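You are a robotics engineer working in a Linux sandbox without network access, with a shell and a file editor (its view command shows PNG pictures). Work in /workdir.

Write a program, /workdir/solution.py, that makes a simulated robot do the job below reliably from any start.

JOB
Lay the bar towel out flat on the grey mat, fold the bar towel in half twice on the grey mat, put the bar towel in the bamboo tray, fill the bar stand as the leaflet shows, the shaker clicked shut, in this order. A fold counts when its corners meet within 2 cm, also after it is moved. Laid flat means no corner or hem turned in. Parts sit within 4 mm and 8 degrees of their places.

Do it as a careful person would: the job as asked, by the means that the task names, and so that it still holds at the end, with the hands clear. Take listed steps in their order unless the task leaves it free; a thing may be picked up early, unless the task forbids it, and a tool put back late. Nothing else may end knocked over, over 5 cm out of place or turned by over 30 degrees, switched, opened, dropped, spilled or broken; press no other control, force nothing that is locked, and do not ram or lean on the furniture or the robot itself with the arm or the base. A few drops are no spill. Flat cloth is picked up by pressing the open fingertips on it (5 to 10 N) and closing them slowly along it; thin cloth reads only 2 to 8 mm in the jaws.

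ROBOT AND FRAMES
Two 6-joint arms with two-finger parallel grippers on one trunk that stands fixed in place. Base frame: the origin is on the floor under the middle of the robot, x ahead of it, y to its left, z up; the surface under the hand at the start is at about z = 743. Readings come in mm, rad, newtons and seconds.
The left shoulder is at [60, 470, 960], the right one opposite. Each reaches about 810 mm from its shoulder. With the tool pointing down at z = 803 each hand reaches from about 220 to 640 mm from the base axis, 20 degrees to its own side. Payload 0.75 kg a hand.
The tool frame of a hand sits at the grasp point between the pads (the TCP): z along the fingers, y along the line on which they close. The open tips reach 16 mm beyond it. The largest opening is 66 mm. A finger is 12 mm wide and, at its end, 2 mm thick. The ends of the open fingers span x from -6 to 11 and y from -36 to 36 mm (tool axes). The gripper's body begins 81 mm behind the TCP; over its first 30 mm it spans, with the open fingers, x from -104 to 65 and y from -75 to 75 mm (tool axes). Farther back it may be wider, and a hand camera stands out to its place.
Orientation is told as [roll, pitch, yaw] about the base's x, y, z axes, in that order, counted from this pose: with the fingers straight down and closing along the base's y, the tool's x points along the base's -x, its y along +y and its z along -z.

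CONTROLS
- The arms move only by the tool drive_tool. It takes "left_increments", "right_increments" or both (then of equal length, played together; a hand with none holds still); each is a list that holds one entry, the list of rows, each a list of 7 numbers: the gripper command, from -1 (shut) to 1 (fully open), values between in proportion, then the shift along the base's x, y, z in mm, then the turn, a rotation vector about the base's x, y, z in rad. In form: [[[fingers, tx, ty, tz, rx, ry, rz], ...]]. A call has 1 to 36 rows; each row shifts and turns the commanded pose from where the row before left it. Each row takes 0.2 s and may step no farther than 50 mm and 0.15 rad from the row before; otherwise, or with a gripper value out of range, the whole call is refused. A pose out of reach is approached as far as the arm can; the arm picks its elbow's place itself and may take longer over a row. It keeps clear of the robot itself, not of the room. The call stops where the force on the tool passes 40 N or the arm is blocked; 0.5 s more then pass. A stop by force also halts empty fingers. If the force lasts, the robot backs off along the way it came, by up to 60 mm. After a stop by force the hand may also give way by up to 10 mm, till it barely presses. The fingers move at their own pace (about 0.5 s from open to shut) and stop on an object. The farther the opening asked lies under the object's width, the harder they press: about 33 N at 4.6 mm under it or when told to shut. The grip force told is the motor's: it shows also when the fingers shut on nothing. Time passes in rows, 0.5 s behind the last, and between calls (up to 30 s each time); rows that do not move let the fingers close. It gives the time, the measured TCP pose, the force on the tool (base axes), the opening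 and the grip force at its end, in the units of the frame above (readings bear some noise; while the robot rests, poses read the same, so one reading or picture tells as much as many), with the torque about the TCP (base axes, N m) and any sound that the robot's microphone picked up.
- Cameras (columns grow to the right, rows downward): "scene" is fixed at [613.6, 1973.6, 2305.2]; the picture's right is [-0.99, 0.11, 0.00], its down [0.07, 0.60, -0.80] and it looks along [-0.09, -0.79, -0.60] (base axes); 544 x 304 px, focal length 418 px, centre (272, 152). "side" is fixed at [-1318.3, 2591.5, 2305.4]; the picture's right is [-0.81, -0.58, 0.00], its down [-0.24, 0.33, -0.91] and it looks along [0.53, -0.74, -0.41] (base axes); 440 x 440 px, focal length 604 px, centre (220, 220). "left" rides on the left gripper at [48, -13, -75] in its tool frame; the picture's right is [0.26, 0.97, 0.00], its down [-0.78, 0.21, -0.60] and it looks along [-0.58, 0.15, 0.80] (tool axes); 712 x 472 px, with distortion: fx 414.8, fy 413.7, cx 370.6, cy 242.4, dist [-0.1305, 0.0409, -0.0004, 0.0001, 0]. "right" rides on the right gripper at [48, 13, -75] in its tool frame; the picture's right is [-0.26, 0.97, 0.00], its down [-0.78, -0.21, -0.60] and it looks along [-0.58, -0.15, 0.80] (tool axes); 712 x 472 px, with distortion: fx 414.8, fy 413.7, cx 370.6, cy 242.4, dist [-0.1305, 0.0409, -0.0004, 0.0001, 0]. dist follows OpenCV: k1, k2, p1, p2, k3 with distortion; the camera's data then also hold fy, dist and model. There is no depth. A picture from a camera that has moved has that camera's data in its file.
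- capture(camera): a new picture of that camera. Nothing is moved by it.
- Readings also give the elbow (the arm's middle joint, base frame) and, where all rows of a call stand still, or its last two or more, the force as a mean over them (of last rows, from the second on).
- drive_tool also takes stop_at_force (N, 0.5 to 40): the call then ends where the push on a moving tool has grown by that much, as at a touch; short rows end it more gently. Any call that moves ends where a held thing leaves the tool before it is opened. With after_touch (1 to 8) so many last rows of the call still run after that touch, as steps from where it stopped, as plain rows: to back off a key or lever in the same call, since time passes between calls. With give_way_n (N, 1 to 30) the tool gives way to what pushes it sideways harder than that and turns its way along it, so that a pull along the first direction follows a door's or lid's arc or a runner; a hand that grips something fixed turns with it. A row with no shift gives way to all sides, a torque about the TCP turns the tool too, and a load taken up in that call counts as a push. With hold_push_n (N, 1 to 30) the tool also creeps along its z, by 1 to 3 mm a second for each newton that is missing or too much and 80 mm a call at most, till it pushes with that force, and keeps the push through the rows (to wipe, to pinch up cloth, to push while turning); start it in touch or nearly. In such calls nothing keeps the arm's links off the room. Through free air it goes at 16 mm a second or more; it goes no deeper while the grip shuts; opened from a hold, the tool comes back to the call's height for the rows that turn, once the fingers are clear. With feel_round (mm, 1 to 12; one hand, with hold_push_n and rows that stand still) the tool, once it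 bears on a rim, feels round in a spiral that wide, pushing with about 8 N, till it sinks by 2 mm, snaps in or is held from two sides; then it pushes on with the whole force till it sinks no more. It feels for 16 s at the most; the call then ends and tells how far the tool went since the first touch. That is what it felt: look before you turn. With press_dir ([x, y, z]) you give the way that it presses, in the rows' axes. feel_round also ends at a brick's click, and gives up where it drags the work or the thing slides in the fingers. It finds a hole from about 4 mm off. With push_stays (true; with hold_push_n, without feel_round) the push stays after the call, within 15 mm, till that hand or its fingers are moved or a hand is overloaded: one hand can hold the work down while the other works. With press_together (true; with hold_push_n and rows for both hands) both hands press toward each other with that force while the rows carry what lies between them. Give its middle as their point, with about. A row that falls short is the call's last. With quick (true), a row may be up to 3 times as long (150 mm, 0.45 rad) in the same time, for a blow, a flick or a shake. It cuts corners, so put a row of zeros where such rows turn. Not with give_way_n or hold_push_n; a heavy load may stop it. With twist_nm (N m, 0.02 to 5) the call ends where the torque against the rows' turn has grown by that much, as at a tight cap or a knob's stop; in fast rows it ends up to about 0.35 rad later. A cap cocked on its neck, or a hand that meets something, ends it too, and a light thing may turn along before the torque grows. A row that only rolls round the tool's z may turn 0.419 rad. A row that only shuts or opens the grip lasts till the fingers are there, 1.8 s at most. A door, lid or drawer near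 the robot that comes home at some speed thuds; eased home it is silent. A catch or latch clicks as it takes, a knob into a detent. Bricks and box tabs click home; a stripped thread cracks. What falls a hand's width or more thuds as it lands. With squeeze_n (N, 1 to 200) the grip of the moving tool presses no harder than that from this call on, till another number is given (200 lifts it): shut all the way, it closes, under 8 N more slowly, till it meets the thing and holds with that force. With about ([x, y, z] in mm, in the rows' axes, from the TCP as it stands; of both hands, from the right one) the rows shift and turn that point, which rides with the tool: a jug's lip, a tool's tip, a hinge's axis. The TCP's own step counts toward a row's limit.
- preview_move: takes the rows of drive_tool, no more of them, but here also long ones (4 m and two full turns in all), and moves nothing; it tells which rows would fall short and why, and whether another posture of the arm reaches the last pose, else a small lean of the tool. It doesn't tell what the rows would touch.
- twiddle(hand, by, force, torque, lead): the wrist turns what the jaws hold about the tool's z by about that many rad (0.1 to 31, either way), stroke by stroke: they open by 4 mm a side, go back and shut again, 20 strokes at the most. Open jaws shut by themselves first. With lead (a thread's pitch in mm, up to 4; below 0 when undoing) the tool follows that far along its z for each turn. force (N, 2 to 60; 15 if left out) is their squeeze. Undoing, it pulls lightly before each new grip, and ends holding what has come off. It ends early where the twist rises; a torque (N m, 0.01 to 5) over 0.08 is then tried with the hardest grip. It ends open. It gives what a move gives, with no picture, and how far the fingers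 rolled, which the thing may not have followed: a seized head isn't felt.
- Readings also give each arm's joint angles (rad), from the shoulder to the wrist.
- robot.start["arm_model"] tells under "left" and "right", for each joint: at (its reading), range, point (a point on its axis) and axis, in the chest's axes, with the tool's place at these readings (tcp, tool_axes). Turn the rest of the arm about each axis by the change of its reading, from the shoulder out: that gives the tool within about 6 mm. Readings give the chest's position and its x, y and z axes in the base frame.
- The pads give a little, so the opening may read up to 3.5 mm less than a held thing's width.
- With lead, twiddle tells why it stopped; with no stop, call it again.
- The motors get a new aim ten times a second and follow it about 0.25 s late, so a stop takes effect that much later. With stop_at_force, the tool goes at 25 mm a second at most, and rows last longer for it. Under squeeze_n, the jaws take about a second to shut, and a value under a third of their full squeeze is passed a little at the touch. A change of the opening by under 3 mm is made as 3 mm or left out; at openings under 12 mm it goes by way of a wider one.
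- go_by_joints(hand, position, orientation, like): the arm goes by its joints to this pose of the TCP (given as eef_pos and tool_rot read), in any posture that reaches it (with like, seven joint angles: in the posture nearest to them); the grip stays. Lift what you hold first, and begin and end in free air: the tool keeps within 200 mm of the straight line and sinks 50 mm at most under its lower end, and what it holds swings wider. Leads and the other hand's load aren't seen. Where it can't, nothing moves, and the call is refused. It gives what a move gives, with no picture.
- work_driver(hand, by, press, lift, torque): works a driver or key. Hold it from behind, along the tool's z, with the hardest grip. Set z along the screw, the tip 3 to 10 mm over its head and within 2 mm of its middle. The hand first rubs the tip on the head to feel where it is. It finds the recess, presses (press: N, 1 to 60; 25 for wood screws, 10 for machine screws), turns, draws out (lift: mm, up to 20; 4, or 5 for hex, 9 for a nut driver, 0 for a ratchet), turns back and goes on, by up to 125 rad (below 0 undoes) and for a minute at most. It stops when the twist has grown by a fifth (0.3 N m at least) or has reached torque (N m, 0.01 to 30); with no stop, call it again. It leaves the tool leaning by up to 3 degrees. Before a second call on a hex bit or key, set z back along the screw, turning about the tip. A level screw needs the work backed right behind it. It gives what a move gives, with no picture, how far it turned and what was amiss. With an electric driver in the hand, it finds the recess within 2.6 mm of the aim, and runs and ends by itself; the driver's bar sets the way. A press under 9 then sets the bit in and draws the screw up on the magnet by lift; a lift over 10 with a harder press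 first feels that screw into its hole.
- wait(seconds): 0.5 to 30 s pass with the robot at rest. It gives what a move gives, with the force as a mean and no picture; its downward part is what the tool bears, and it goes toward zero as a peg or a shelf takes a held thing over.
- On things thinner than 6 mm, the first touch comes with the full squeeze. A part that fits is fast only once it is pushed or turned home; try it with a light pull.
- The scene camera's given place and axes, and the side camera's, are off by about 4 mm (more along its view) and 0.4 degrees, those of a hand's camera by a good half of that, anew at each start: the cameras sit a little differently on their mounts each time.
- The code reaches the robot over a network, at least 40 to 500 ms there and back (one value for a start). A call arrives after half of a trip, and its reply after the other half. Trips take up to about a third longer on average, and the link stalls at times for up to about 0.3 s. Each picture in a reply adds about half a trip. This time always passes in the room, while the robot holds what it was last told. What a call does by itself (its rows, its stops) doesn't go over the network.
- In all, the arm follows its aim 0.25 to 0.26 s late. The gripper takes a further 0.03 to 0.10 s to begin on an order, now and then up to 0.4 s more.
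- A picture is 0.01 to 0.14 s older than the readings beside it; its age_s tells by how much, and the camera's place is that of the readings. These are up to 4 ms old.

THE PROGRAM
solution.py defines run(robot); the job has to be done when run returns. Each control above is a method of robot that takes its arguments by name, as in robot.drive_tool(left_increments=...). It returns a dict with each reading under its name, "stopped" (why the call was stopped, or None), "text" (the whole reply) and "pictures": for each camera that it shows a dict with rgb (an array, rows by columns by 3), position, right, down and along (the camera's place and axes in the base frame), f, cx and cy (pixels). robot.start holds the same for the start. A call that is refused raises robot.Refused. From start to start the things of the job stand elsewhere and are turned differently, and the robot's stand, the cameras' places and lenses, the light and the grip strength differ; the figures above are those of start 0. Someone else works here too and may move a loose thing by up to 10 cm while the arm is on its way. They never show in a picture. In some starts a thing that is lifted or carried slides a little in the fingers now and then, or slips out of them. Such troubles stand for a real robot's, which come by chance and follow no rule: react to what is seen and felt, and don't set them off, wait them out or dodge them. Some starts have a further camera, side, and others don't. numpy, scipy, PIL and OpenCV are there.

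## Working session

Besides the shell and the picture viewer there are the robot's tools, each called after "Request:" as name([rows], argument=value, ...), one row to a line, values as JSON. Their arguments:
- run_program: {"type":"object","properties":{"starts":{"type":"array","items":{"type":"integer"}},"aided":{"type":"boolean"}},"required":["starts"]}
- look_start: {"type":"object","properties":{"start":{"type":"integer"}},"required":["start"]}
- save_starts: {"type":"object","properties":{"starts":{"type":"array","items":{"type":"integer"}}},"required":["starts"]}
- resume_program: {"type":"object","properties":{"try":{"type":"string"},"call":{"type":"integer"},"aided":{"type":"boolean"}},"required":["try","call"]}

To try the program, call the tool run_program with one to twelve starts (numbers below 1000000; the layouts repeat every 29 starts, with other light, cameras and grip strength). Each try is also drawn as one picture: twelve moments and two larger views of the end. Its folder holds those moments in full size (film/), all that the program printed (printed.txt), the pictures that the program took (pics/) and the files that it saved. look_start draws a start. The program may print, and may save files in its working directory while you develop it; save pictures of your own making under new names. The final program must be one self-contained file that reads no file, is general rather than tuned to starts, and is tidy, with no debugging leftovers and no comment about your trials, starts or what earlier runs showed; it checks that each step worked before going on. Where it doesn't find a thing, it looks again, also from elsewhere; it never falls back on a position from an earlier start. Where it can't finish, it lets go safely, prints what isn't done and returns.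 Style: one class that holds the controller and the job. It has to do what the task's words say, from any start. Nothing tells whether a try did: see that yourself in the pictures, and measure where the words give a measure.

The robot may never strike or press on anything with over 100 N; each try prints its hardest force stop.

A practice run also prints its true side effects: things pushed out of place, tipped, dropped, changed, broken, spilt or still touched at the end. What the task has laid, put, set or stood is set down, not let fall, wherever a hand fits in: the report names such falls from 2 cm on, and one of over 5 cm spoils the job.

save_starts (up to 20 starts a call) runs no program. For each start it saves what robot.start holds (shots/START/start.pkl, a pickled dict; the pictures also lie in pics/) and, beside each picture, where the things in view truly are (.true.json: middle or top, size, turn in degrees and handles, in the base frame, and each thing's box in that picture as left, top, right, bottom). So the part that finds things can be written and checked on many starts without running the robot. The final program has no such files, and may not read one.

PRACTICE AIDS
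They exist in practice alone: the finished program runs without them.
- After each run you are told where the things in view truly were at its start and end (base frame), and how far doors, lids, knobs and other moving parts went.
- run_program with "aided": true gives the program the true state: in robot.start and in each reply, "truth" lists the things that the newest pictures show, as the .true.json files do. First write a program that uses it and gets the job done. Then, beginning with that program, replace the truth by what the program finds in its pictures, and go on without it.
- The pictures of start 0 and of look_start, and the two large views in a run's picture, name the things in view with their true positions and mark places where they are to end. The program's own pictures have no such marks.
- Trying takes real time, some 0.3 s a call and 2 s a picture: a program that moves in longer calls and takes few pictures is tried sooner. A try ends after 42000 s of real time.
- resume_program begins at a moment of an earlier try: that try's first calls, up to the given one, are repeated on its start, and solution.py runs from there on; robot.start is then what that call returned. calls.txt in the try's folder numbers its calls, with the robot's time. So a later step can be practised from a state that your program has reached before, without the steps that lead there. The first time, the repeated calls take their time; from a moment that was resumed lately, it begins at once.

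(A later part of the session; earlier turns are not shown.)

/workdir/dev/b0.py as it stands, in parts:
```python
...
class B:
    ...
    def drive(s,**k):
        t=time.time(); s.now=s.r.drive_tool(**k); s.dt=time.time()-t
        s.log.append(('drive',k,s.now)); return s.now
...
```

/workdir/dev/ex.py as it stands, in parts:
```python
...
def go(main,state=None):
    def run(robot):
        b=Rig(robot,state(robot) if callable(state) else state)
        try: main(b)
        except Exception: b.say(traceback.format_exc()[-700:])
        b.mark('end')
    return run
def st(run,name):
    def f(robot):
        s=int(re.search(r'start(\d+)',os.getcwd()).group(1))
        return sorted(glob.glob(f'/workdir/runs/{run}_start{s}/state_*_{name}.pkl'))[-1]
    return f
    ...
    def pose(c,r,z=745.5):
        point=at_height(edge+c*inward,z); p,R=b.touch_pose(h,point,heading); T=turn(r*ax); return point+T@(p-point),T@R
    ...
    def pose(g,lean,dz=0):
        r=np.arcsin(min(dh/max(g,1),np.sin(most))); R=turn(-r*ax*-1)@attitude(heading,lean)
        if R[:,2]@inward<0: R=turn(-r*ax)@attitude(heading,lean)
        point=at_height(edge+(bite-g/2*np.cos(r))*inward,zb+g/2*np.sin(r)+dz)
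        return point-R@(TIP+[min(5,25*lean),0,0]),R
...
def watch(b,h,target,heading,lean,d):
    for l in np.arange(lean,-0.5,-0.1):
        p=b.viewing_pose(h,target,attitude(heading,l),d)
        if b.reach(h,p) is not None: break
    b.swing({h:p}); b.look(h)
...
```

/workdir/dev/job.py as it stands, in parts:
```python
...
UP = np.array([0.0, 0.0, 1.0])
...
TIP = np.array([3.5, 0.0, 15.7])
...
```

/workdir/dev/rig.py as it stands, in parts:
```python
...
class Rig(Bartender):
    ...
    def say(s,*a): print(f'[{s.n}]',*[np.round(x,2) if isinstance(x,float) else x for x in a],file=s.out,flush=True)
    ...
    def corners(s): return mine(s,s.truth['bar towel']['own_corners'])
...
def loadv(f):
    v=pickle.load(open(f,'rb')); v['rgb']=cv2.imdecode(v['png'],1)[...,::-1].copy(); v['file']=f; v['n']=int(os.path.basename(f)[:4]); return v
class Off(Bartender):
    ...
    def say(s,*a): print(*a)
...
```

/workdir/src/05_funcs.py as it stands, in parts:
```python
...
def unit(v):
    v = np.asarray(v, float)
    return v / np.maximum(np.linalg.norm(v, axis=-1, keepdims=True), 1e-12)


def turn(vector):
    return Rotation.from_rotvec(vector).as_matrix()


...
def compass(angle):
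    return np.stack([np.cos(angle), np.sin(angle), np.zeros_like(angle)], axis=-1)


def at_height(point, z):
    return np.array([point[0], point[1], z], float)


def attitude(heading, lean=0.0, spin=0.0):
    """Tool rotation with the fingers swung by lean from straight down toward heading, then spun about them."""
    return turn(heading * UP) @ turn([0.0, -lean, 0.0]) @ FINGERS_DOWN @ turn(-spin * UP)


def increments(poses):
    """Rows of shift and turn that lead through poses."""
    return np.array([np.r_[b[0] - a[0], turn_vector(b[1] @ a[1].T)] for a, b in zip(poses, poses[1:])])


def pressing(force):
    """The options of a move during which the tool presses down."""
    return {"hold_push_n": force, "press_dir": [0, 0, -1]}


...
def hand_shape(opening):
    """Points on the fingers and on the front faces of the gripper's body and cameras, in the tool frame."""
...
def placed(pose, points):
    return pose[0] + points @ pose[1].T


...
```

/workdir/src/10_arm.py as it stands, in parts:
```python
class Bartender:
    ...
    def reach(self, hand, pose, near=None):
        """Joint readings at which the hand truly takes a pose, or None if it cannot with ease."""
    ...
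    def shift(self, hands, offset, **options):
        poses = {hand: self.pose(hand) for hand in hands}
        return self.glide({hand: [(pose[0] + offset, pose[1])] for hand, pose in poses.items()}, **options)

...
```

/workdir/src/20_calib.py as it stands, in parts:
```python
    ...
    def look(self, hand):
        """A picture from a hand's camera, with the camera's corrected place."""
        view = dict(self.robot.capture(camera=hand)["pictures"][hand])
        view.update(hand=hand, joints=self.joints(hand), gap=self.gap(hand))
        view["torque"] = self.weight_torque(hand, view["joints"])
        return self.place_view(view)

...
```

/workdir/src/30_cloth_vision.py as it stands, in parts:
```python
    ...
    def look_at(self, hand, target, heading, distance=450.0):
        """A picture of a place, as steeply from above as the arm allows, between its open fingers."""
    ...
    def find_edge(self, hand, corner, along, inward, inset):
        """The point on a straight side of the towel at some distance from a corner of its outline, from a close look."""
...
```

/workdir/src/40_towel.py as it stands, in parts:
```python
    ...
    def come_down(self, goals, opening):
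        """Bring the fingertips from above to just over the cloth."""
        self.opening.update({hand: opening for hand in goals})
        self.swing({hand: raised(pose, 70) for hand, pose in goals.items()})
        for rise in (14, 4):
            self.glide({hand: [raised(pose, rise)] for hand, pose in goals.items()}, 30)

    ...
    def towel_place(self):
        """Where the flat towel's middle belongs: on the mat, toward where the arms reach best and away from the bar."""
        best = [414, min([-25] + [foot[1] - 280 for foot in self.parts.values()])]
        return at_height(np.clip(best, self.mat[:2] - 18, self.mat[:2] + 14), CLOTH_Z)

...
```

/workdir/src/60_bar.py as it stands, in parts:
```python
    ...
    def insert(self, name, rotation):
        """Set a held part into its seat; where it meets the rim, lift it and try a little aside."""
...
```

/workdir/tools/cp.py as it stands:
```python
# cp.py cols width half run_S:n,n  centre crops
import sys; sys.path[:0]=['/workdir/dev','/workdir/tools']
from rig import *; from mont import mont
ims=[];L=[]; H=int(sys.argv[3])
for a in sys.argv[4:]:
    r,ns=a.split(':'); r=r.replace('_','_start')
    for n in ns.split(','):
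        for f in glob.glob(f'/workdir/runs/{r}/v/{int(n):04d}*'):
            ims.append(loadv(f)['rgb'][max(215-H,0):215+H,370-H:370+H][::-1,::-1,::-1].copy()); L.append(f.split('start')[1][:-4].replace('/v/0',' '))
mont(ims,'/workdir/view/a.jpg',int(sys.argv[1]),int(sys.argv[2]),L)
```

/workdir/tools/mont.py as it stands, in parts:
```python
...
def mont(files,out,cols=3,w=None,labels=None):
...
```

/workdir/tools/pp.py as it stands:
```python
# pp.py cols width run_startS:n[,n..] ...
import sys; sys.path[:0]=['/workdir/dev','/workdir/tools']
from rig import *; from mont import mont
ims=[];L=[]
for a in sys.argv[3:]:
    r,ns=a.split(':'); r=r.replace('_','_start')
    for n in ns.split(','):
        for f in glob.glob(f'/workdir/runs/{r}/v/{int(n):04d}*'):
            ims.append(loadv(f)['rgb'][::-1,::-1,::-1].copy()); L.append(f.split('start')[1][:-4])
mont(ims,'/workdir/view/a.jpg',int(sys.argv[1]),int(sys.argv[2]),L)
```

```bash
cd /workdir && python3 tools/ev.py 060 | cut -c1-900; python3 tools/ev.py 049; python3 tools/f2.py '06*'; nproc; free -g
```

```text
31: A t t t W lay@125(211x320 z25) A t W lay@171(275x369 z8) FLAT@179 f1@190(133x368 d8) L1.5! L2.5! L2.2! L2.4 f2@246(144x187 d175) !246:corners of folded towel do not meet| A t W lay@301(265x331 z14) [15,75,77,81] far lay@331(271x368 z7) [81,12,79,81] far lay@361(271x372 z6) FLAT@369 f1@380(130x371 d7) L2.4! L2.7! L2.4! L2.0 f2@436(132x196 d196) !436:corners of folded towel do not meet| A t !462:towel was not taken by a corner| A t W lay@518(257x325 z13) [11,-1,80,39] far !544:towel is not in left hand| [83,59,56,51] far !564:left hand cannot get at towel| [84,58,61,44] A t W lay@627(275x369 z16) FLAT@635 f1@646(132x368 d13) L2.5! L2.4 f2@678(136x183 d34) !678:corners of folded towel do not meet| A t !704:towel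 was not taken by a corner| A t W lay@760(251x309 z20) [68,11,68,61] near lay@790(247x313 z34) [83,46,72,27] near miss lay@829(241x354 z9) [79,49,88,35] near lay@859(240x356 z12)
34: A t !82:towel was not taken by a corner| A t W lay@138(274x368 z5) FLAT@146 f1@157(133x369 d5) L2.0 f2@177(132x236 d274) !177:corners of folded towel do not meet| A t W lay@232(275x369 z9) FLAT@240 f1@251(138x367 d12) L3.1 f2@271(137x186 d27) !271:corners of folded towel do not meet| A t !297:towel was not taken by a corner| A t !324:towel was not taken by a corner| A t !351:towel was not taken by a corner| A t !378:towel was not taken by a corner| A t !405:towel was not taken by a corner| A t W lay@461(273x359 z14) near lay@491(195x272 z11) A t W lay@538(274x363 z1) [87,78,83,50] near !565:towel does not lie flat| lay@574(265x355 z9) far lay@604(273x365 z16) [68,-8,82,82] far lay@634(271x355 z20) near lay@664(260x339 z8) near miss lay@703(271x362 z10) far lay@733(269x368 z11) FLAT@741 f1@752(133x366 d10) !752:corners of folded towel do not meet| EXC:raise Trouble("the corners of the
35: A t W lay@111(272x369 z5) FLAT@119 f1@131(137x372 d6) L2.5! L2.5! L8.7! L2.5 f2@187(138x190 d74) !187:corners of folded towel do not meet| A t W lay@244(257x328 z12) [86,26,88,83] far lay@274(269x363 z3) far lay@304(268x369 z12) FLAT@312 f1@323(135x369 d5) L3.1 f2@343(144x176 d37) !343:corners of folded towel do not meet| A t !369:towel was not taken by a corner| A t !396:towel was not taken by a corner| A t !423:towel was not taken by a corner| A t t t W !489:towel is not in left hand| A t t t W lay@563(263x357 z8) far lay@593(272x369 z6) FLAT@601 f1@612(131x370 d8) L2.5 f2@632(136x181 d26) !632:corners of folded towel do not meet| A t !658:towel was not taken by a corner| A t !685:towel was not taken by a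 corner| A t t t W miss lay@764(191x317 z24) A t !781:towel was not taken by a corner| A t W !822:corner of towel's upper flap is hidden| A t t W lay@885(166x321 z38) A t W miss la
36: A t W lay@111(275x368 z8) [81,51,81,84] far miss lay@150(272x369 z18) [48,-21,83,76] far lay@180(272x368 z9) [46,81,87,78] far miss lay@219(265x372 z14) [87,-1,54,77] far lay@249(270x367 z6) FLAT@257 f1@268(136x365 d29) L2.5 f2@288(134x185 d37) tray@307(138x185 d40) OK
   A t !335:towel was not taken by a corner| A t !362:towel was not taken by a corner| A t t W lay@425(92x357 z29) A t !442:towel was not taken by a corner| A t !470:towel was not taken by a corner| A t W lay@526(274x368 z11) FLAT@534 f1@546(138x364 d7) L2.8 f2@566(134x184 d34) miss miss miss !596:right hand does not get hold of towel| A t !622:towel was not taken by a corner| A t !649:towel was not taken by a corner| A t !676:towel was not taken by a corner| A t !703:towel was not taken by a corner| A t !730:towel was not taken by a corner| A t !757:towel was not taken by a corner| A t !784:towel was not taken by a corner| A t W !836:hands were stopped while they carried towe| [78,82,87,37] near !872:towel is not in left hand| !879:towel does not lie flat| [76,0,79,73] far !898:left hand cannot get at towel| [77,-30,82,73] far !917:left hand cannot get at towel| [77,3,83,71] A t W lay@9
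38: A t W lay@111(275x372 z4) FLAT@119 f1@132(140x370 d5) L2.7 f2@152(139x187 d34) !152:corners of folded towel do not meet| A t !178:towel was not taken by a corner| A t !205:towel was not taken by a corner| A t !232:towel was not taken by a corner| A t W lay@288(269x359 z15) [52,81,90,73] far lay@318(270x371 z8) far !328:left hand cannot get at towel| far !347:left hand cannot get at towel| A t W lay@410(275x364 z8) [44,81,79,76] far !437:towel does not lie flat| lay@446(278x374 z10) [-24,81,82,77] far lay@476(272x368 z6) [17,65,86,84] far lay@506(274x373 z9) [-22,79,85,80] far lay@536(267x366 z9) [66,-7,-9,84] near lay@566(272x343 z15) [77,33,84,-42] far lay@596(271x370 z12) [45,84,87,70] A t t t W lay@664(276x366 z10) near lay@694(272x366 z15) [28,74,84,81] far lay@724(269x371 z11) [73,-7,80,83] far !734:left hand cannot get at towel| !740:towel does not lie flat| [77,-8,77,84] far !
40: A t W lay@111(219x345 z18) A t t W lay@164(275x372 z12) near lay@194(270x365 z12) far miss miss miss !229:left hand does not get hold of towel| [70,86,28,85] near lay@268(271x369 z11) FLAT@276 f1@287(132x370 d11) L2.7 f2@307(137x183 d14) tray@326(136x184 d19) OK
   A t !354:towel was not taken by a corner| A t !381:towel was not taken by a corner| A t !408:towel was not taken by a corner| A miss !428:towel is not in right hand| A miss !447:towel is not in right hand| A t !473:towel was not taken by a corner| A t !500:towel was not taken by a corner| A t !527:towel was not taken by a corner| A t t t !569:towel was not taken by a corner| !576:towel does not lie flat| A t !602:towel was not taken by a corner| A t t t W miss lay@681(245x349 z11) [47,-8,67,78] far lay@711(269x361 z14) near lay@741(238x360 z9) [37,64,63,88] far lay@771(267x366 z17) [-11,85,57,80] far miss !806:towel is not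 in left hand| [-100,60,-21,83] A miss !834:towel is not in right hand| [-100,58,-40,73] far !853:left hand cannot get at towel| [57,62,-36,71] A miss !880:towel is not in right hand| !886:towel does not lie flat| [-100,-57,-32,71] far !905:left hand cannot get at to
0: A t W lay@111(273x367 z5) lay@141(276x372 z10) FLAT@149 f1@175(138x184 d13) END@175
1: A t W lay@111(273x372 z6) FLAT@119 f1@145(134x184 d31) END@145
4: A t W lay@111(270x369 z1) FLAT@119 f1@145(134x184 d37) END@145
8: A t !82:towel was not taken by a corner| A t t W !130:corner of towel's upper flap is hidden| A t t t W lay@200(274x367 z16) [2,86,76,85] lay@230(272x360 z21) [-40,82,18,84] lay@260(216x333 z24) [-18,-42,73,85] lay@290(250x345 z21) !296:towel's corner is not to be seen| !311:towel's corner is not to be seen| EXC:raise Trouble("the towel does not lie flat") EXC:job.Trouble: the towel does not lie flat END@317
10: A t miss W lay@120(272x371 z6) FLAT@128 f1@155(127x194 d164) END@155
13: A t W lay@119(274x374 z6) FLAT@127 f1@155(133x189 d29) END@155
31@190 top-low 5,-3 4,-4 | L1.5 0.7 z1,82 | L2.5 0.6 z1,93 | L2.2 0.5 z1,114 | L2.4 0.0 z1,98 | drag 49,-52 z-2,60 aim -24,-38 | flip -5,-5,24 66,-161,-4 | f2 48,-50 13,2 66,-162
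31@380 top-low -1,-5 0,-3 | L2.4 0.7 z88,100 | L2.7 0.6 z77,112 | L2.4 0.6 z1,101 | L2.0 0.0 z1,86 | drag 52,-61 z-1,63 aim -23,-39 | flip -2,-45,55 69,-184,1 | f2 52,-60 13,-5 68,-184
31@646 top-low 1,-7 1,-7 | L2.5 0.5 z92,109 | L2.4 0.3 z83,101 | drag 7,-23 z52,69 aim -51,-31 | flip -6,-10,53 4,-21,40 | f2 10,-22 1,11 11,-10
34@157 top-low 3,-2 4,-3 | L2.0 0.5 z3,84 | drag 50,-69 z-2,52 aim 38,-109 | flip 86,-94,30 111,-252,0 | f2 54,-67 92,-85 111,-250
34@251 top-low 1,-4 2,-4 | L3.1 0.4 z53,97 | drag 6,-17 z23,67 aim -53,-31 | flip 3,-12,48 5,-32,33 | f2 9,-16 10,3 9,-23
34@752 top-low 8,-6 0,-5
35@131 top-low 0,0 1,0 | L2.5 0.5 z1,86 | L2.5 0.6 z75,101 | L8.7 0.8 z1,86 | L2.5 0.0 z52,81 | drag 38,-38 z19,49 aim -31,-29 | flip 9,-30,45 22,-24,22 | f2 40,-38 14,31 29,-22
35@323 top-low 2,-2 2,3 | L3.1 0.2 z71,87 | drag 13,-24 z34,47 aim -48,-28 | flip -7,-53,46 14,-34,43 | f2 15,-25 16,8 22,-21
35@612 top-low 3,-1 0,-3 | L2.5 0.2 z58,73 | drag 3,-6 z21,37 aim -58,-27 | flip 0,-13,36 -4,-41,40 | f2 4,-6 4,1 -1,-11
36@268 top-low 3,-5 -29,-2 | L2.5 0.3 z82,92 | drag 3,-10 z45,59 aim -64,-27 | flip -38,-29,45 -3,-23,31 | f2 3,-10 -29,3 0,-18 | back 4,-10 -28,-2 1,-23 | tray 4,-10 -30,-4 4,-21
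36@546 top-low -1,3 -2,2 | L2.8 0.0 z50,61 | drag 1,-4 z4,28 aim -62,-30 | flip -9,-21,34 -13,-46,35 | f2 0,-4 -9,-2 -9,-22 | back 0,-4 -9,-2 -7,-21
38@132 top-low 3,4 1,0 | L2.7 0.2 z62,62 | drag 18,-21 z31,27 aim -46,-24 | flip 7,-41,47 18,-29,36 | f2 19,-20 13,13 17,-16
40@287 top-low -1,-4 2,-1 | L2.7 0.1 z72,86 | drag -1,-8 z35,46 aim -60,-24 | flip 0,-9,40 -3,-21,43 | f2 2,-5 6,1 5,-8 | back 2,-6 5,-2 5,-19 | tray 1,-4 2,-1 4,-17
2
               total        used        free      shared  buff/cache   available
Mem:               3           0           3           0           0           3
Swap:              0           0           0
```

```bash
cd /workdir && sed -n 125,174p dev/ex.py; ls runs/049_start1/*.pkl runs/060_start*/state*f1*; python3 - <<'E'
import json,glob
for s in range(20):
    t={}
    for f in glob.glob(f'/workdir/shots/{s}/pics/*.true.json'):
        d=json.load(open(f)); d=d if isinstance(d,list) else d.get('things',d)
        for x in d: t[x['name']]=x
    m=t['grey mat']['top']; tr=t.get('bamboo tray',{})
    p=tr.get('top',tr.get('centre'))
    print(s,[round(a) for a in m],[round(a-b) for a,b in zip(p,m)],tr.get('yaw'),end=' | ')
print(tr)
E
```

```text
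    def pose(h,w):
        w=max(w,10)
        R=turn([0,way*dh/w,0])@attitude(-SIDE[h]*np.pi/2,leans[h])
        return at_height(pts[h]+[way*(w/2-bites[h]),0,0],MAT_Z+dh/2)-R@lowest_tip(leans[h]),R
    ramp={h:np.r_[[bites[h]+out]*5,np.linspace(bites[h]+out,0,6),0,0] for h in HANDS}
    b.come_down({h:pose(h,ramp[h][0]) for h in HANDS},max(bites.values())+out)
    if b.drive({h:increments([pose(h,w) for w in ramp[h]]) for h in HANDS},{h:ramp[h][1:] for h in HANDS},**pressing(push)): b.set_fingers(HANDS,0,3)
    b.rise(HANDS,30); b.say('edge2',[b.gap(h) for h in HANDS]); b.look('left'); b.look('right')
def two_layer(b,h,along,bite,thick,force,pics=False):
    import job
    s=SIDE[h]; job.PINCH_FORCE=force
    b.look_at(h,b.towel_place()+[-30,s*170,0],-s*1.3,280)
    C=b.corners(); I=np.argsort(-s*C[:,1])[:2]; far=at_height([C[I,0].mean(),s*(s*C[I,1]).max()],744)
    b.take_edge(h,b.edge_path(h,far-[along,0,0],np.array([0.,-s,0]),thick,bite),bite)
    g=b.gap(h); p=b.pose(h); b.glide({h:[raised(p,35)]},20); b.look(h); D=b.corners()
    b.say('TEST',h[0],along,bite,thick,force,'pre',(C[I[0]]-C[I[1]]).round(),'gap',g,b.gap(h),(D[I]-b.tip(h)).round().tolist())
    b.glide({h:[(p[0]+[0,s*(bite-8),CLOTH_Z+10-(p[0]+p[1]@TIP)[2]],p[1])]},20); b.let_go([h])
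def slide(b,h,point,way,z=None,force=2,w=50):
    pose=b.touch_pose(h,at_height(point,MAT_Z+(z or 12)),-SIDE[h]*np.pi/2)
    b.come_down({h:pose},w); t0=b.tip(h); n=int(norm(way)/5)+1
    if z: b.glide({h:[pose]},5); t0=b.tip(h); b.glide({h:[(pose[0]+way,pose[1])]},5)
    else: b.drive({h:np.r_[np.zeros((4,6)),np.tile(np.r_[way/n,0,0,0],(n,1))]},**pressing(force))
    t1=b.tip(h); f=b.force(h); b.shift([h],50*UP,step=15); b.look_at(h,point,-SIDE[h]*1.3,290)
    b.say('SLIDE',h,z,force,way,'moved',t1-t0,'z',t1[2]-MAT_Z,f); b.tw()
def topend(b):
    C=b.corners(); return at_height(C[2:].mean(0)-[68,0,0],CLOTH_Z)
def watch(b,h,target,heading,lean,d):
    for l in np.arange(lean,-0.5,-0.1):
        p=b.viewing_pose(h,target,attitude(heading,l),d)
        if b.reach(h,p) is not None: break
    b.swing({h:p}); b.look(h)
def step(b,h,shift,opening,n=2,spin=(0,0,0)):
    b.drive({h:np.tile(np.r_[shift,spin]/n,(n,1))},{h:opening}); b.look(h); b.look(OTHER[h]); b.say('step',shift,opening,b.tip(h)-b.mat,np.round(b.corners()-b.mat).astype(int).tolist())
def rep(b,*a):
    b.look('left'); b.say(*a,b.tip('right')-b.mat,np.round(b.corners()-b.mat).astype(int).tolist(),b.truth['bar towel']['top_z'])
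def two2(b,h,along,bite,thick,force,mid=False):
    import job
    s=SIDE[h]; job.PINCH_FORCE=force
    b.look_at(h,b.towel_place()+[-30,s*170,0],-s*1.3,280)
    C=b.corners(); I=np.argsort(-s*C[:,1])[:2]; I=I[np.argsort(C[I,2])]; inward=np.array([0.,-s,0])
    e=b.find_end(h,at_height(C[I].mean(0)-[68,0,0],744),inward)+[68-along,0,0]
    path=b.edge_path(h,e,inward,thick,bite); op=edge_openings(bite); inc=increments(path)
    b.come_down({h:path[0]},op[0])
    if mid:
        b.drive({h:inc[:8]},{h:op[1:9]},**pressing(force)); b.look(h); inc=inc[8:]; op=op[8:]
    b.drive({h:inc},{h:op[1:]},**pressing(force)); z=b.tip(h)-e-bite*inward
    if b.now['stopped']: b.set_fingers([h],0,3)
    p=b.pose(h); b.rise([h],30); b.shift([h],35*UP,step=20); b.look(h); D=b.corners()
    b.say('TEST',h[0],along,bite,thick,force,'pre',(C[I[0]]-C[I[1]]).round(),z,'gap',b.gap(h),(D[I]-b.tip(h)).round().astype(int).tolist())
    b.glide({h:[(p[0]+[0,s*(bite-12),8],p[1])]},20); b.let_go([h])
runs/049_start1/calls.pkl
runs/049_start1/state_108_laid.pkl
runs/049_start1/state_119_flat.pkl
runs/049_start1/state_130_f1.pkl
runs/049_start1/state_145_end.pkl
runs/049_start1/state_145_f2.pkl
runs/049_start1/state_62_cal.pkl
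runs/049_start1/state_96_W.pkl
runs/060_start31/state_187_f1.pkl
runs/060_start31/state_377_f1.pkl
runs/060_start31/state_643_f1.pkl
runs/060_start34/state_154_f1.pkl
runs/060_start34/state_248_f1.pkl
runs/060_start34/state_749_f1.pkl
runs/060_start35/state_128_f1.pkl
runs/060_start35/state_320_f1.pkl
runs/060_start35/state_609_f1.pkl
runs/060_start36/state_265_f1.pkl
runs/060_start36/state_543_f1.pkl
runs/060_start38/state_129_f1.pkl
runs/060_start40/state_284_f1.pklTraceback (most recent call last):
  File "<stdin>", line 9, in <module>
TypeError: 'NoneType' object is not iterable
```

```bash
cd /workdir && python3 - <<'E'
import json,glob
for s in range(20):
    t={}
    for f in glob.glob(f'/workdir/shots/{s}/pics/*.true.json'):
        d=json.load(open(f)); d=d if isinstance(d,list) else d.get('things',d)
        for x in d: t[x['name']]=x
    m=t['grey mat']['top']; tr=t.get('bamboo tray',{})
    if s==0: print(tr)
    p=tr.get('top',tr.get('centre',tr.get('floor')))
    print(s,[round(a) for a in m[:2]],p and [round(a-b) for a,b in zip(p[:2],m)],tr.get('yaw'),end=' | ')
E
```

```text
{}
0 [456, -30] None None | 1 [456, -30] [-67, -413] -94.0 | 2 [456, 20] [-47, -426] -90.0 | 3 [456, -30] [-78, -406] -92.0 | 4 [406, 20] [-55, -430] -87.0 | 5 [456, -30] [-63, -419] -91.0 | 6 [406, 20] [-82, -421] -88.0 | 7 [406, -30] [-75, -401] -87.0 | 8 [456, -30] [-52, -422] -91.0 | 9 [456, -30] [-66, -403] -93.0 | 10 [456, -30] None None | 11 [456, -30] [-68, -393] -95.0 | 12 [406, 20] None None | 13 [456, 20] [-64, -409] -89.0 | 14 [456, -30] [-70, -428] -92.0 | 15 [406, -80] [-50, -392] -91.0 | 16 [456, -30] [-60, -380] -88.0 | 17 [406, -30] [-68, -428] -87.0 | 18 [456, -30] None None | 19 [456, -30] [-58, -385] -88.0 | 
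```

```bash
cd /workdir && cp -r src src_060 && cat >> dev/ex.py <<'E'
def spose(tip,roll,w,lean=0.0):
    R=turn([roll,0,0])@attitude(0.0,lean)
    return np.array(tip,float)-R@(TIP-[0,w/2+2,0]),R
def ltip(b): return placed(b.pose('right'),TIP-[0,b.gap('right')/2+2,0])
def rp(b,*a):
    b.look('left'); b.say(*a,ltip(b)-b.mat,b.gap('right'),np.round(b.corners()-b.mat).astype(int).tolist(),b.truth['bar towel']['top_z'])
def rend(b):
    b.look_at('right',b.towel_place()+[-30,-170,0],1.3,280)
    C=b.corners(); I=np.argsort(C[:,1])[:2]
    return b.find_edge('right',at_height(C[I].mean(0)-[135,0,0],CLOTH_Z),compass(0.),compass(np.pi/2),68)
E
cat > solution.py <<'E'
import sys; sys.path.insert(0,'/workdir/dev')
from ex import *
def main(b):
    e=rend(b); b.say('edge',e-b.mat)
    watch(b,'left',e+[0,15,0],-0.55,0.5,230)
    roll,w=1.0,50
    p=spose(at_height(e-[0,12,0],MAT_Z),roll,w)
    b.come_down({'right':p},w); rp(b,'down')
    b.drive({'right':np.r_[np.zeros((4,6)),np.tile([0,4,0,0,0,0],(5,1))]},**pressing(3)); rp(b,'in')
    for k in range(2):
        b.drive({'right':np.tile([0,4,0,0,0,0],(3,1))},**pressing(3)); rp(b,'in')
    t=ltip(b); ws=np.r_[np.linspace(w,0,8),0,0]
    path=[spose(t+[0,0,k*1.5],roll-0.02*k,x) for k,x in enumerate(ws)]
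    b.drive({'right':increments(path)},{'right':ws[1:]}); rp(b,'closed')
    b.shift(['right'],[0,10,50]); rp(b,'up'); b.look('right')
run=go(main,st('049','f1'))
E
```

```text
(no output)
```

Request:
resume_program(try="049_start1", call=130, aided=true)

```text
start 1: the program ran to its end; ended at 259 s after 21 calls; force stops 0; side effects: bar towel is still touched; picture: runs/061_start1/film.png
truly, at the start (base frame, mm): bar towel middle [650.0, -393.0, 761.0], its own corners [[687.0, -448.0, 741.0], [747.0, -376.0, 745.0], [728.0, -349.0, 749.0], [567.0, -476.0, 741.0]], 19% lying open; grey mat top [456.0, -30.0, 743.0], turned -90.0 degrees; towel tray top [389.0, -443.0, 746.0], turned -94.0 degrees; bamboo bar stand middle [540.0, 317.0, 755.0], turned -4.0 degrees; gold shaker tin middle [551.0, 453.0, 790.0], turned -63.0 degrees; gold jigger middle [271.0, 284.0, 777.0], turned -27.0 degrees; small bitters bottle middle [371.0, 284.0, 785.0], turned 106.0 degrees; wooden muddler middle [351.0, 413.0, 802.0], turned -104.0 degrees; gold strainer dome middle [380.0, 490.0, 764.0], turned -163.0 degrees; gold shaker cap middle [298.0, 353.0, 751.0], turned 153.0 degrees; bamboo tray middle [389.0, -443.0, 751.0], turned -94.0 degrees
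truly, at the end (base frame, mm): bar towel middle [398.0, -27.0, 757.0], its own corners [[464.0, 155.0, 746.0], [455.0, 159.0, 744.0], [432.0, -208.0, 772.0], [441.0, -212.0, 786.0]], 49% lying open; grey mat top [456.0, -30.0, 743.0], turned -90.0 degrees; towel tray top [396.0, -403.0, 746.0], turned -91.0 degrees; bamboo bar stand middle [540.0, 317.0, 755.0], turned -4.0 degrees; gold shaker tin middle [551.0, 453.0, 790.0], turned -63.0 degrees; gold jigger middle [271.0, 284.0, 777.0], turned -27.0 degrees; small bitters bottle middle [371.0, 284.0, 785.0], turned 106.0 degrees; wooden muddler middle [351.0, 413.0, 802.0], turned -104.0 degrees; gold strainer dome middle [380.0, 490.0, 764.0], turned -163.0 degrees; gold shaker cap middle [298.0, 353.0, 751.0], turned 153.0 degrees; bamboo tray middle [396.0, -403.0, 751.0], turned -91.0 degrees
```

```bash
cd /workdir && cat runs/061_start1/out.txt; ls runs/061_start1/v | tr '\n' ' '; python3 tools/pp.py 3 480 061_1:10,12,14,16,18,20
```

```text
[134] edge [ -62.1 -181.9    1. ]
[140] down [ -62.9 -193.6    3.5] 49.8 [[7, 189, 3], [-2, 192, 1], [2, -185, 2], [3, -187, 4]] 764.0
[142] in [ -59.5 -175.5    1.1] 49.8 [[7, 189, 3], [-2, 192, 1], [0, -185, 1], [2, -187, 3]] 764.0
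[144] in [ -59.8 -163.6    1.3] 49.8 [[7, 189, 3], [-2, 192, 1], [-5, -183, 1], [-2, -184, 2]] 764.0
[146] in [ -60.1 -152.1    1.9] 49.8 [[7, 189, 3], [-2, 192, 1], [-9, -176, 1], [-6, -177, 3]] 767.0
[148] closed [ -65.1 -150.3    4.6] 2.3 [[7, 188, 3], [-2, 192, 1], [-13, -177, 3], [-10, -183, 5]] 774.0
[150] up [ -64.6 -143.4   49.3] 2.0 [[8, 185, 3], [-1, 189, 1], [-24, -178, 29], [-14, -182, 43]] 819.0
[151] MARK end t 258.3
0132_right.pkl 0134_right.pkl 0136_left.pkl 0140_left.pkl 0142_left.pkl 0144_left.pkl 0146_left.pkl 0148_left.pkl 0150_left.pkl 0151_right.pkl Traceback (most recent call last):
  File "/workdir/tools/pp.py", line 10, in <module>
    mont(ims,'/workdir/view/a.jpg',int(sys.argv[1]),int(sys.argv[2]),L)
    ~~~~^^^^^^^^^^^^^^^^^^^^^^^^^^^^^^^^^^^^^^^^^^^^^^^^^^^^^^^^^^^^^^^
  File "/workdir/tools/mont.py", line 8, in mont
    H=max(i.shape[0] for i in ims)
ValueError: max() iterable argument is empty
```

View /workdir/view/a.jpg

```text
The path /workdir/view/a.jpg does not exist. Please provide a valid path.
```

```bash
cd /workdir && python3 tools/cp.py 3 460 190 061_1:140,142,144,146,148,150
```

```text
(no output)
```

View /workdir/view/a.jpg

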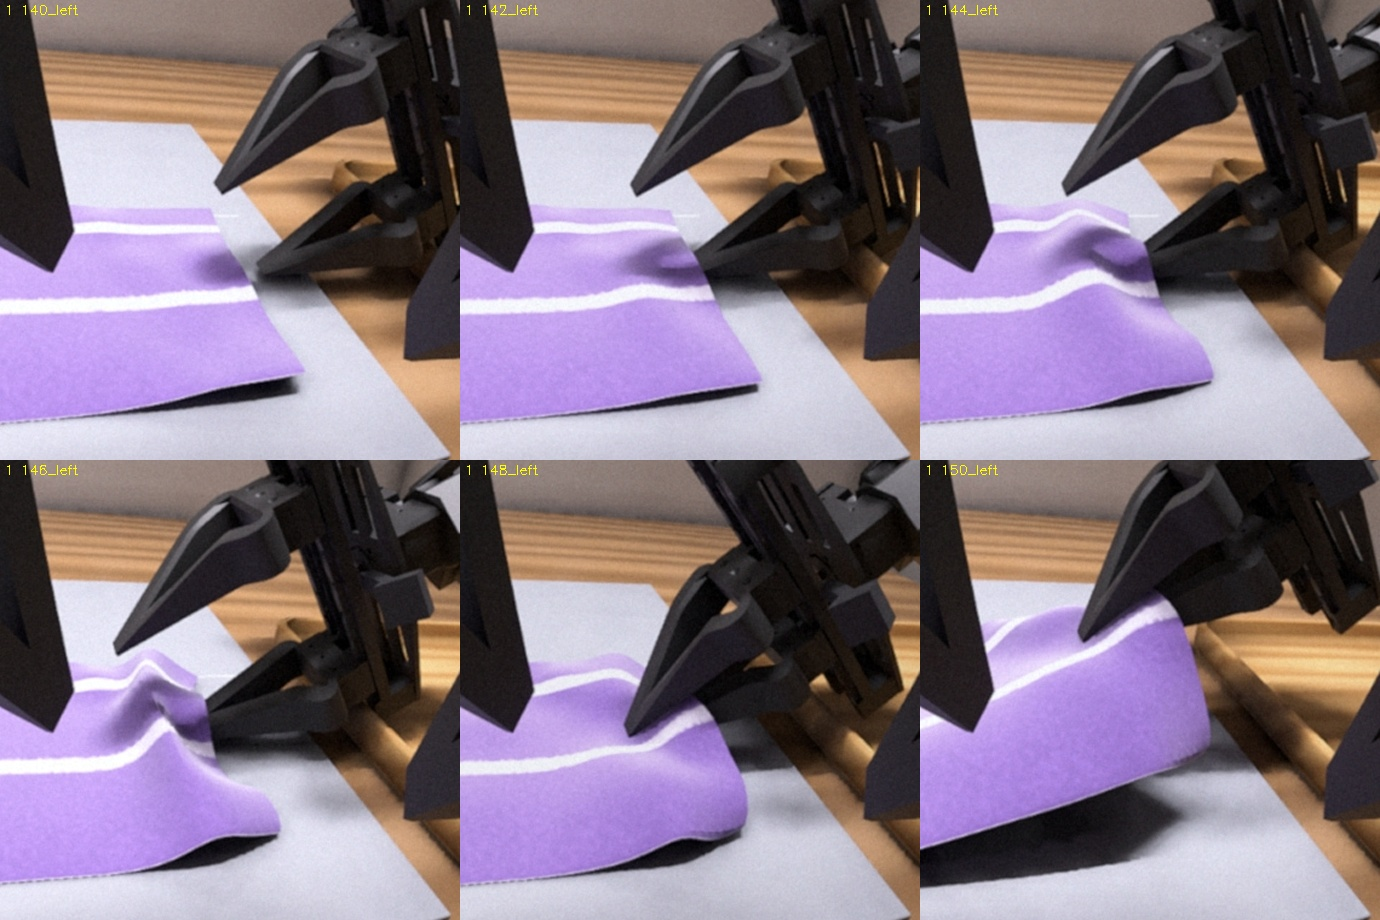

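```bash
cd /workdir
cat > tools/trm.py <<'E'
# trm.py RUNGLOB: when the tray moved
import sys; sys.path[:0]=['/workdir/dev']
import glob,pickle,numpy as np
for d in sorted(glob.glob(f'/workdir/runs/{sys.argv[1]}')):
    last=None; o=[]
    for f in sorted(glob.glob(d+'/v/*.pkl')):
        n=int(f.split('/')[-1][:4])
        if len(sys.argv)>2 and n>int(sys.argv[2]): break
        t=pickle.load(open(f,'rb'))['truth'].get('bamboo tray')
        if t:
            p=np.array(t['centre'][:2])
            if last is not None and np.abs(p-last).max()>2: o.append((n,(p-last).astype(int).tolist()))
            last=p
    print(d.split('runs/')[1],o)
E
python3 tools/trm.py '049*'; python3 tools/trm.py '060*' 160; python3 tools/pp.py 1 712 061_1:151
```

```text
049_start0 []
049_start1 []
049_start10 []
049_start13 []
049_start4 []
049_start8 [(109, [-5, -4])]
060_start31 []
060_start34 []
060_start35 []
060_start36 []
060_start38 []
060_start40 []
```

View /workdir/view/a.jpg

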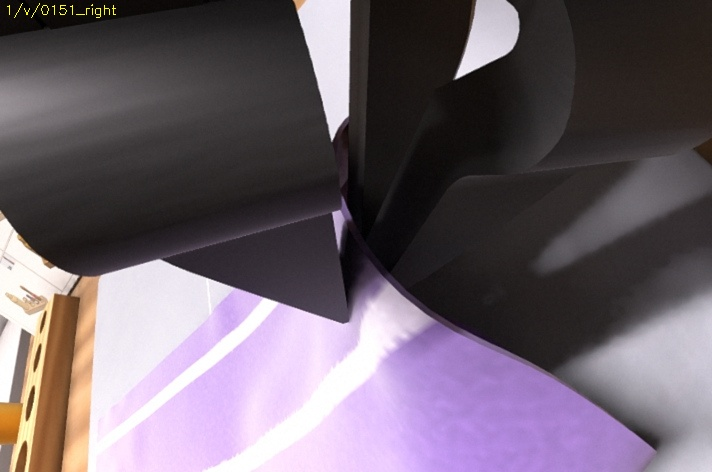

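```bash
cd /workdir && for d in runs/060_start*; do grep -A2 "MARK f1" $d/out.txt | grep TRUE | sed 's/.*\]\] //' | tr '\n' ' '; done; echo; python3 tools/cp.py 5 300 170 060_31:193,383,649 060_34:160,254 060_35:134,326,615 060_38:135 060_40:290
```

```text
0.5 754.0  0.52 756.0  0.49 757.0  0.5 755.0  0.5 755.0  0.5 760.0  0.51 754.0  0.52 754.0  0.51 755.0  0.5 769.0  0.5 756.0  0.51 755.0  0.52 757.0  
```

View /workdir/view/a.jpg

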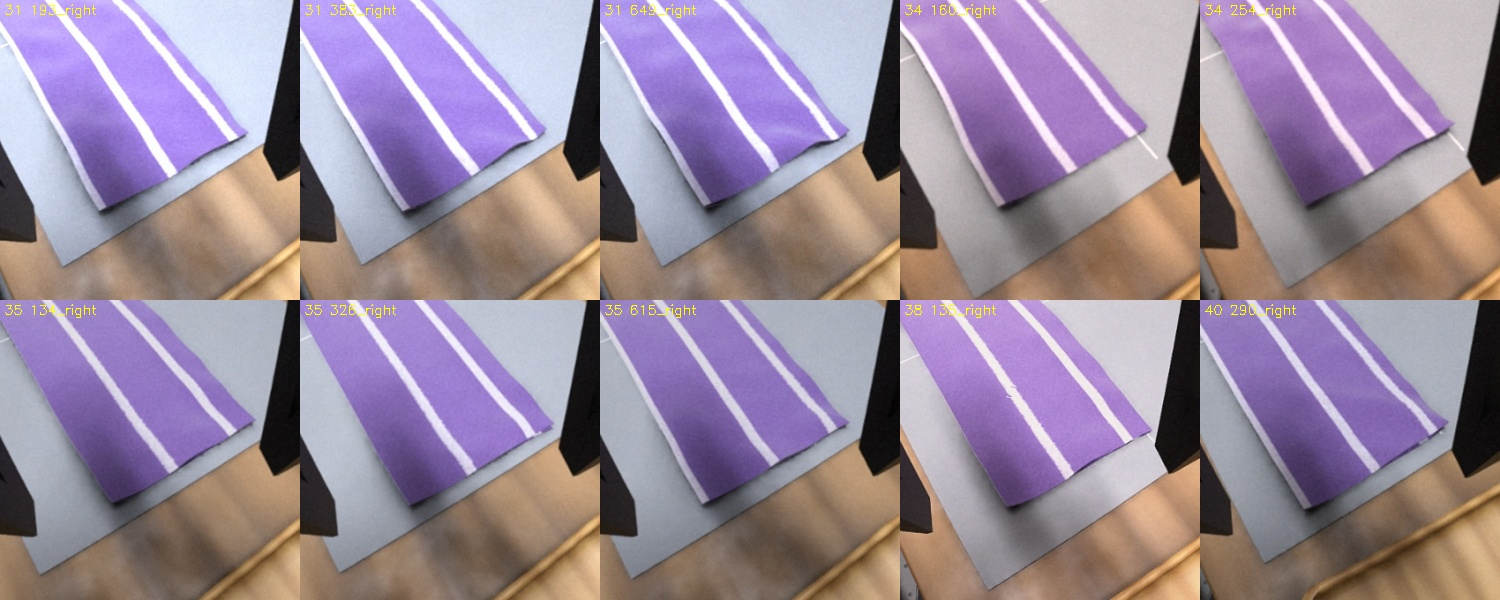

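```bash
cd /workdir && cat > tools/kinks.py <<'E'
# kinks.py RUNGLOB lo hi : near-corner close-ups with score in range
import sys,re; sys.path[:0]=['/workdir/dev','/workdir/tools']
from rig import *; from mont import mont
ims=[];L=[]
for d in sorted(glob.glob(f'/workdir/runs/{sys.argv[1]}')):
    op=''
    for l in open(d+'/out.txt'):
        if 'TRUE' in l: op=l.split(']]')[1].split()[0]; C=np.array(eval(l[l.index('[['):l.index(']]')+2]),float)
        m=re.match(r'\[(\d+)\] flat\? (\[.*\])',l)
        if m:
            n=int(m[1]); sc=eval(m[2])
            I=[(C@[w,s,0]).argmax() for w in(-1,1) for s in(1,-1)]; D=C[I]; u=unit(D[2]-D[3]); v=np.cross(u,UP)
            for k in (0,1):
                if int(sys.argv[2])<=sc[k]<int(sys.argv[3]):
                    f=glob.glob(f'{d}/v/{n-6+2*k:04d}*')[0]; H=85
                    e=[int((D[k]-D[k+2])@v+274),int(-(1-2*k)*(D[k]-D[k+2])@u),int(D[k,2])]
                    ims.append(loadv(f)['rgb'][175-H:175+H,370-H:370+H][::-1,::-1,::-1].copy()); L.append(f"{sc[k]} {op} {e}".replace(', ',','))
print(len(ims)); mont(ims[:28],'/workdir/view/a.jpg',7,220,L[:28])
E
python3 tools/kinks.py '060*' -30 56
```

```text
53
```

View /workdir/view/a.jpg

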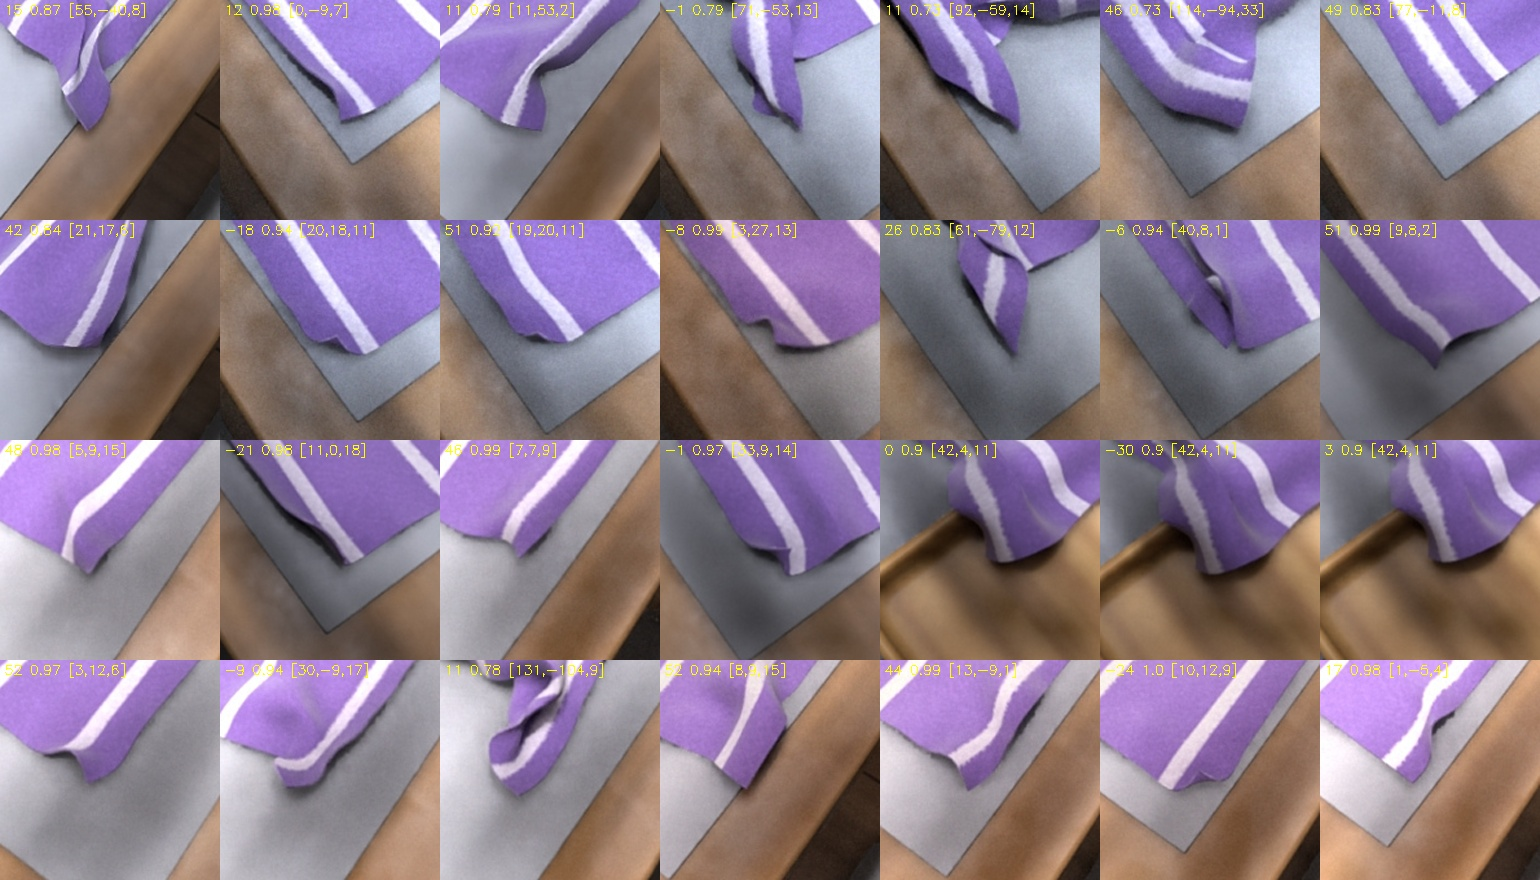

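```bash
cd /workdir && cat dev/dry.py tools/dryall.py | head -60; cat > /tmp/t.py <<'E'
import sys; sys.path.insert(0,'/workdir/dev')
from rig import *
b=Off('/workdir/runs/049_start1/state_119_flat.pkl')
sh=hand_shape(20)
for opt in (1,2):
  for lam in (0.4,0.65):
    S=turn(np.pi*UP) if opt==1 else np.eye(3)
    F=lambda roll: turn([roll,0,0])@attitude(0,lam)@S
    for mat in ((456,20),(406,-80)):
        px,py=np.clip([414,-25],np.array(mat)-18,np.array(mat)+14)
        seq=[([px-50,py-160,800],turn([0,np.pi/2,0])@F(np.pi/2)),([px-50,py-200,800],F(0.8)),([px-50,mat[1]-360,795],F(0.8)),([px-50,mat[1]-250,870],F(0.2))]+[([px-50,mat[1]-40,762],F(r)) for r in(-.45,-.6,-.75)]
        near=None;o=[]
        for t,R in seq:
            p=(np.array(t,float)-R@TIP,R); j=b.reach('right',p,near); near=j if j is not None else near
            o.append((None if j is None else j[3:].round(1).tolist(),int(placed(p,sh)[:,2].min())))
        print(opt,lam,mat,o)
E
python3 /tmp/t.py
```

```text
from rig import *
class Dry(Off):
    def __init__(s,f='/workdir/runs/018_start0',mat=None):
        super().__init__(f); s.inset={}; s.stand=None; s.parts={}; s.now=dict(s.now,stopped=None); s.dice=np.random.default_rng(0)
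        if mat: s.mat=at_height(mat,743)
        s.q={h:s.reach(h,s.resting_pose(h)) for h in HANDS}; s.rows=0
    def joints(s,h): return s.q[h]
    def gap(s,h): return max(3,s.opening[h])
    def force(s,h): return np.zeros(3)
    def say(s,*a): pass
    def follow(s,tracks,**o):
        for h,t in tracks.items():
            d=np.abs(np.diff(np.r_[[s.q[h]],t],axis=0)).max()
            if d>0.45: print('jump',h,round(d,2),s.pose(h)[0])
            s.q[h]=t[-1]
        s.rows+=len(t)
    def drive(s,steps,openings=None,**o):
        for h,t in steps.items():
            p,R=s.pose(h); q=s.reach(h,(p+t[:,:3].sum(0),R),s.q[h])
            if q is None: print('edge',h,p+t[:,:3].sum(0))
            else: s.q[h]=q
            if openings and h in openings: s.opening[h]=np.broadcast_to(openings[h],len(t))[-1]
MATS=([456,-30],[456,20],[406,-80],[406,20])
import sys; sys.path.insert(0,'/workdir/dev')
from dry import *
class D(Dry):
    def look(s,h): return {}
    def see_towel(s,v): return {'towel':np.zeros(CHART_SIZE)}
    def mark(s,n): pass
    def find_edge(s,hand,corner,along,inward,inset):
        s.look_at(hand,corner+inset/2*along,-SIDE[hand]*1.25,280); return corner+inset*along
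    def survey_mat(s):
        try: super().survey_mat()
        except KeyError: pass
    def check_fold(s,t,size): return {'points':s.T[0][None]}
    def survey_tray(s,tray):
        for h in (-1.5,1.5): s.look_at('right',tray,h,330)
    def find_tray(s): return s.T
for m in MATS:
  for tr in ([-47,-380,0.1],[-82,-431,-0.1]):
    b=D(mat=m); b.T=(at_height(b.mat[:2]+tr[:2],TRAY_Z),tr[2]); P=b.towel_place()
    T=lambda mid,size: dict(middle=at_height(mid,CLOTH_Z),axes=np.eye(3),size=np.array(size,float))
    steps=[]
    for way in (1,-1):
      for ins in (16,52):
        def f(way=way,ins=ins):
            b.survey_mat()
            for h in HANDS: b.inset[h]=ins; b.take_side(h,T(P,[274,374]),(way,SIDE[h]),1,ins,2.,26)
            b.lay_out()
        steps.append(f)
    steps+=[lambda:b.fold_lengthwise(T(P,[274,374])),lambda:b.fold_across(T(P-[35,0,0],[135,374])),lambda:b.draw_into_tray(T([P[0]-35,b.mat[1]-110],[135,184]))]
    for i,f in enumerate(steps):
        try: f()
        except Trouble as e: print(m,i,e,[(x.name,x.lineno) for x in traceback.extract_tb(e.__traceback__)][2:])
print('ok')
1 0.4 (456, 20) [([-1.4, -1.1, 0.4], 774), ([-0.8, -0.6, -1.6], 788), ([-1.3, -0.8, -1.6], 783), ([-0.2, 0.5, -2.2], 865), (None, 754), (None, 752), (None, 751)]
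1 0.4 (406, -80) [([-1.5, -1.1, 0.3], 774), ([-0.9, -0.7, -1.6], 788), ([-1.7, -0.9, -1.6], 783), (None, 865), ([-0.6, 1.2, -1.8], 754), ([-0.6, 1.4, -1.8], 752), ([-0.6, 1.5, -1.9], 751)]
1 0.65 (456, 20) [([1.5, 0.8, -2.4], 795), (None, 786), ([2.4, 0.9, 1.1], 781), ([2.0, -0.4, 1.9], 863), ([2.4, -1.3, 1.4], 753), (None, 751), (None, 750)]
1 0.65 (406, -80) [([1.5, 0.9, -2.6], 795), ([2.8, 0.9, 1.1], 786), ([1.9, 1.0, 1.1], 781), ([1.8, -0.2, 1.9], 863), ([2.3, -1.1, 1.6], 753), ([2.3, -1.2, 1.5], 751), ([2.3, -1.4, 1.4], 750)]
2 0.4 (456, 20) [([-1.4, -1.1, -2.7], 740), ([-0.8, -0.6, 1.6], 788), ([-1.3, -0.8, 1.6], 783), ([-0.2, 0.5, 0.9], 865), (None, 754), (None, 752), (None, 751)]
2 0.4 (406, -80) [([-1.5, -1.1, -2.8], 740), ([-1.0, -0.7, 1.5], 788), ([-1.7, -0.9, 1.6], 783), (None, 865), ([-0.6, 1.2, 1.3], 754), ([-0.6, 1.4, 1.3], 752), ([-0.6, 1.5, 1.2], 751)]
2 0.65 (456, 20) [([1.6, 0.8, 0.7], 779), (None, 788), ([2.4, 0.9, -2.0], 783), ([2.1, -0.4, -1.3], 863), ([2.4, -1.3, -1.8], 753), (None, 751), (None, 750)]
2 0.65 (406, -80) [([1.5, 0.9, 0.6], 779), ([2.8, 0.9, -2.0], 788), ([1.8, 1.0, -2.0], 783), ([2.0, -0.2, -1.4], 863), ([2.3, -1.1, -1.5], 753), ([2.3, -1.2, -1.7], 751), ([2.3, -1.4, -1.8], 750)]
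```

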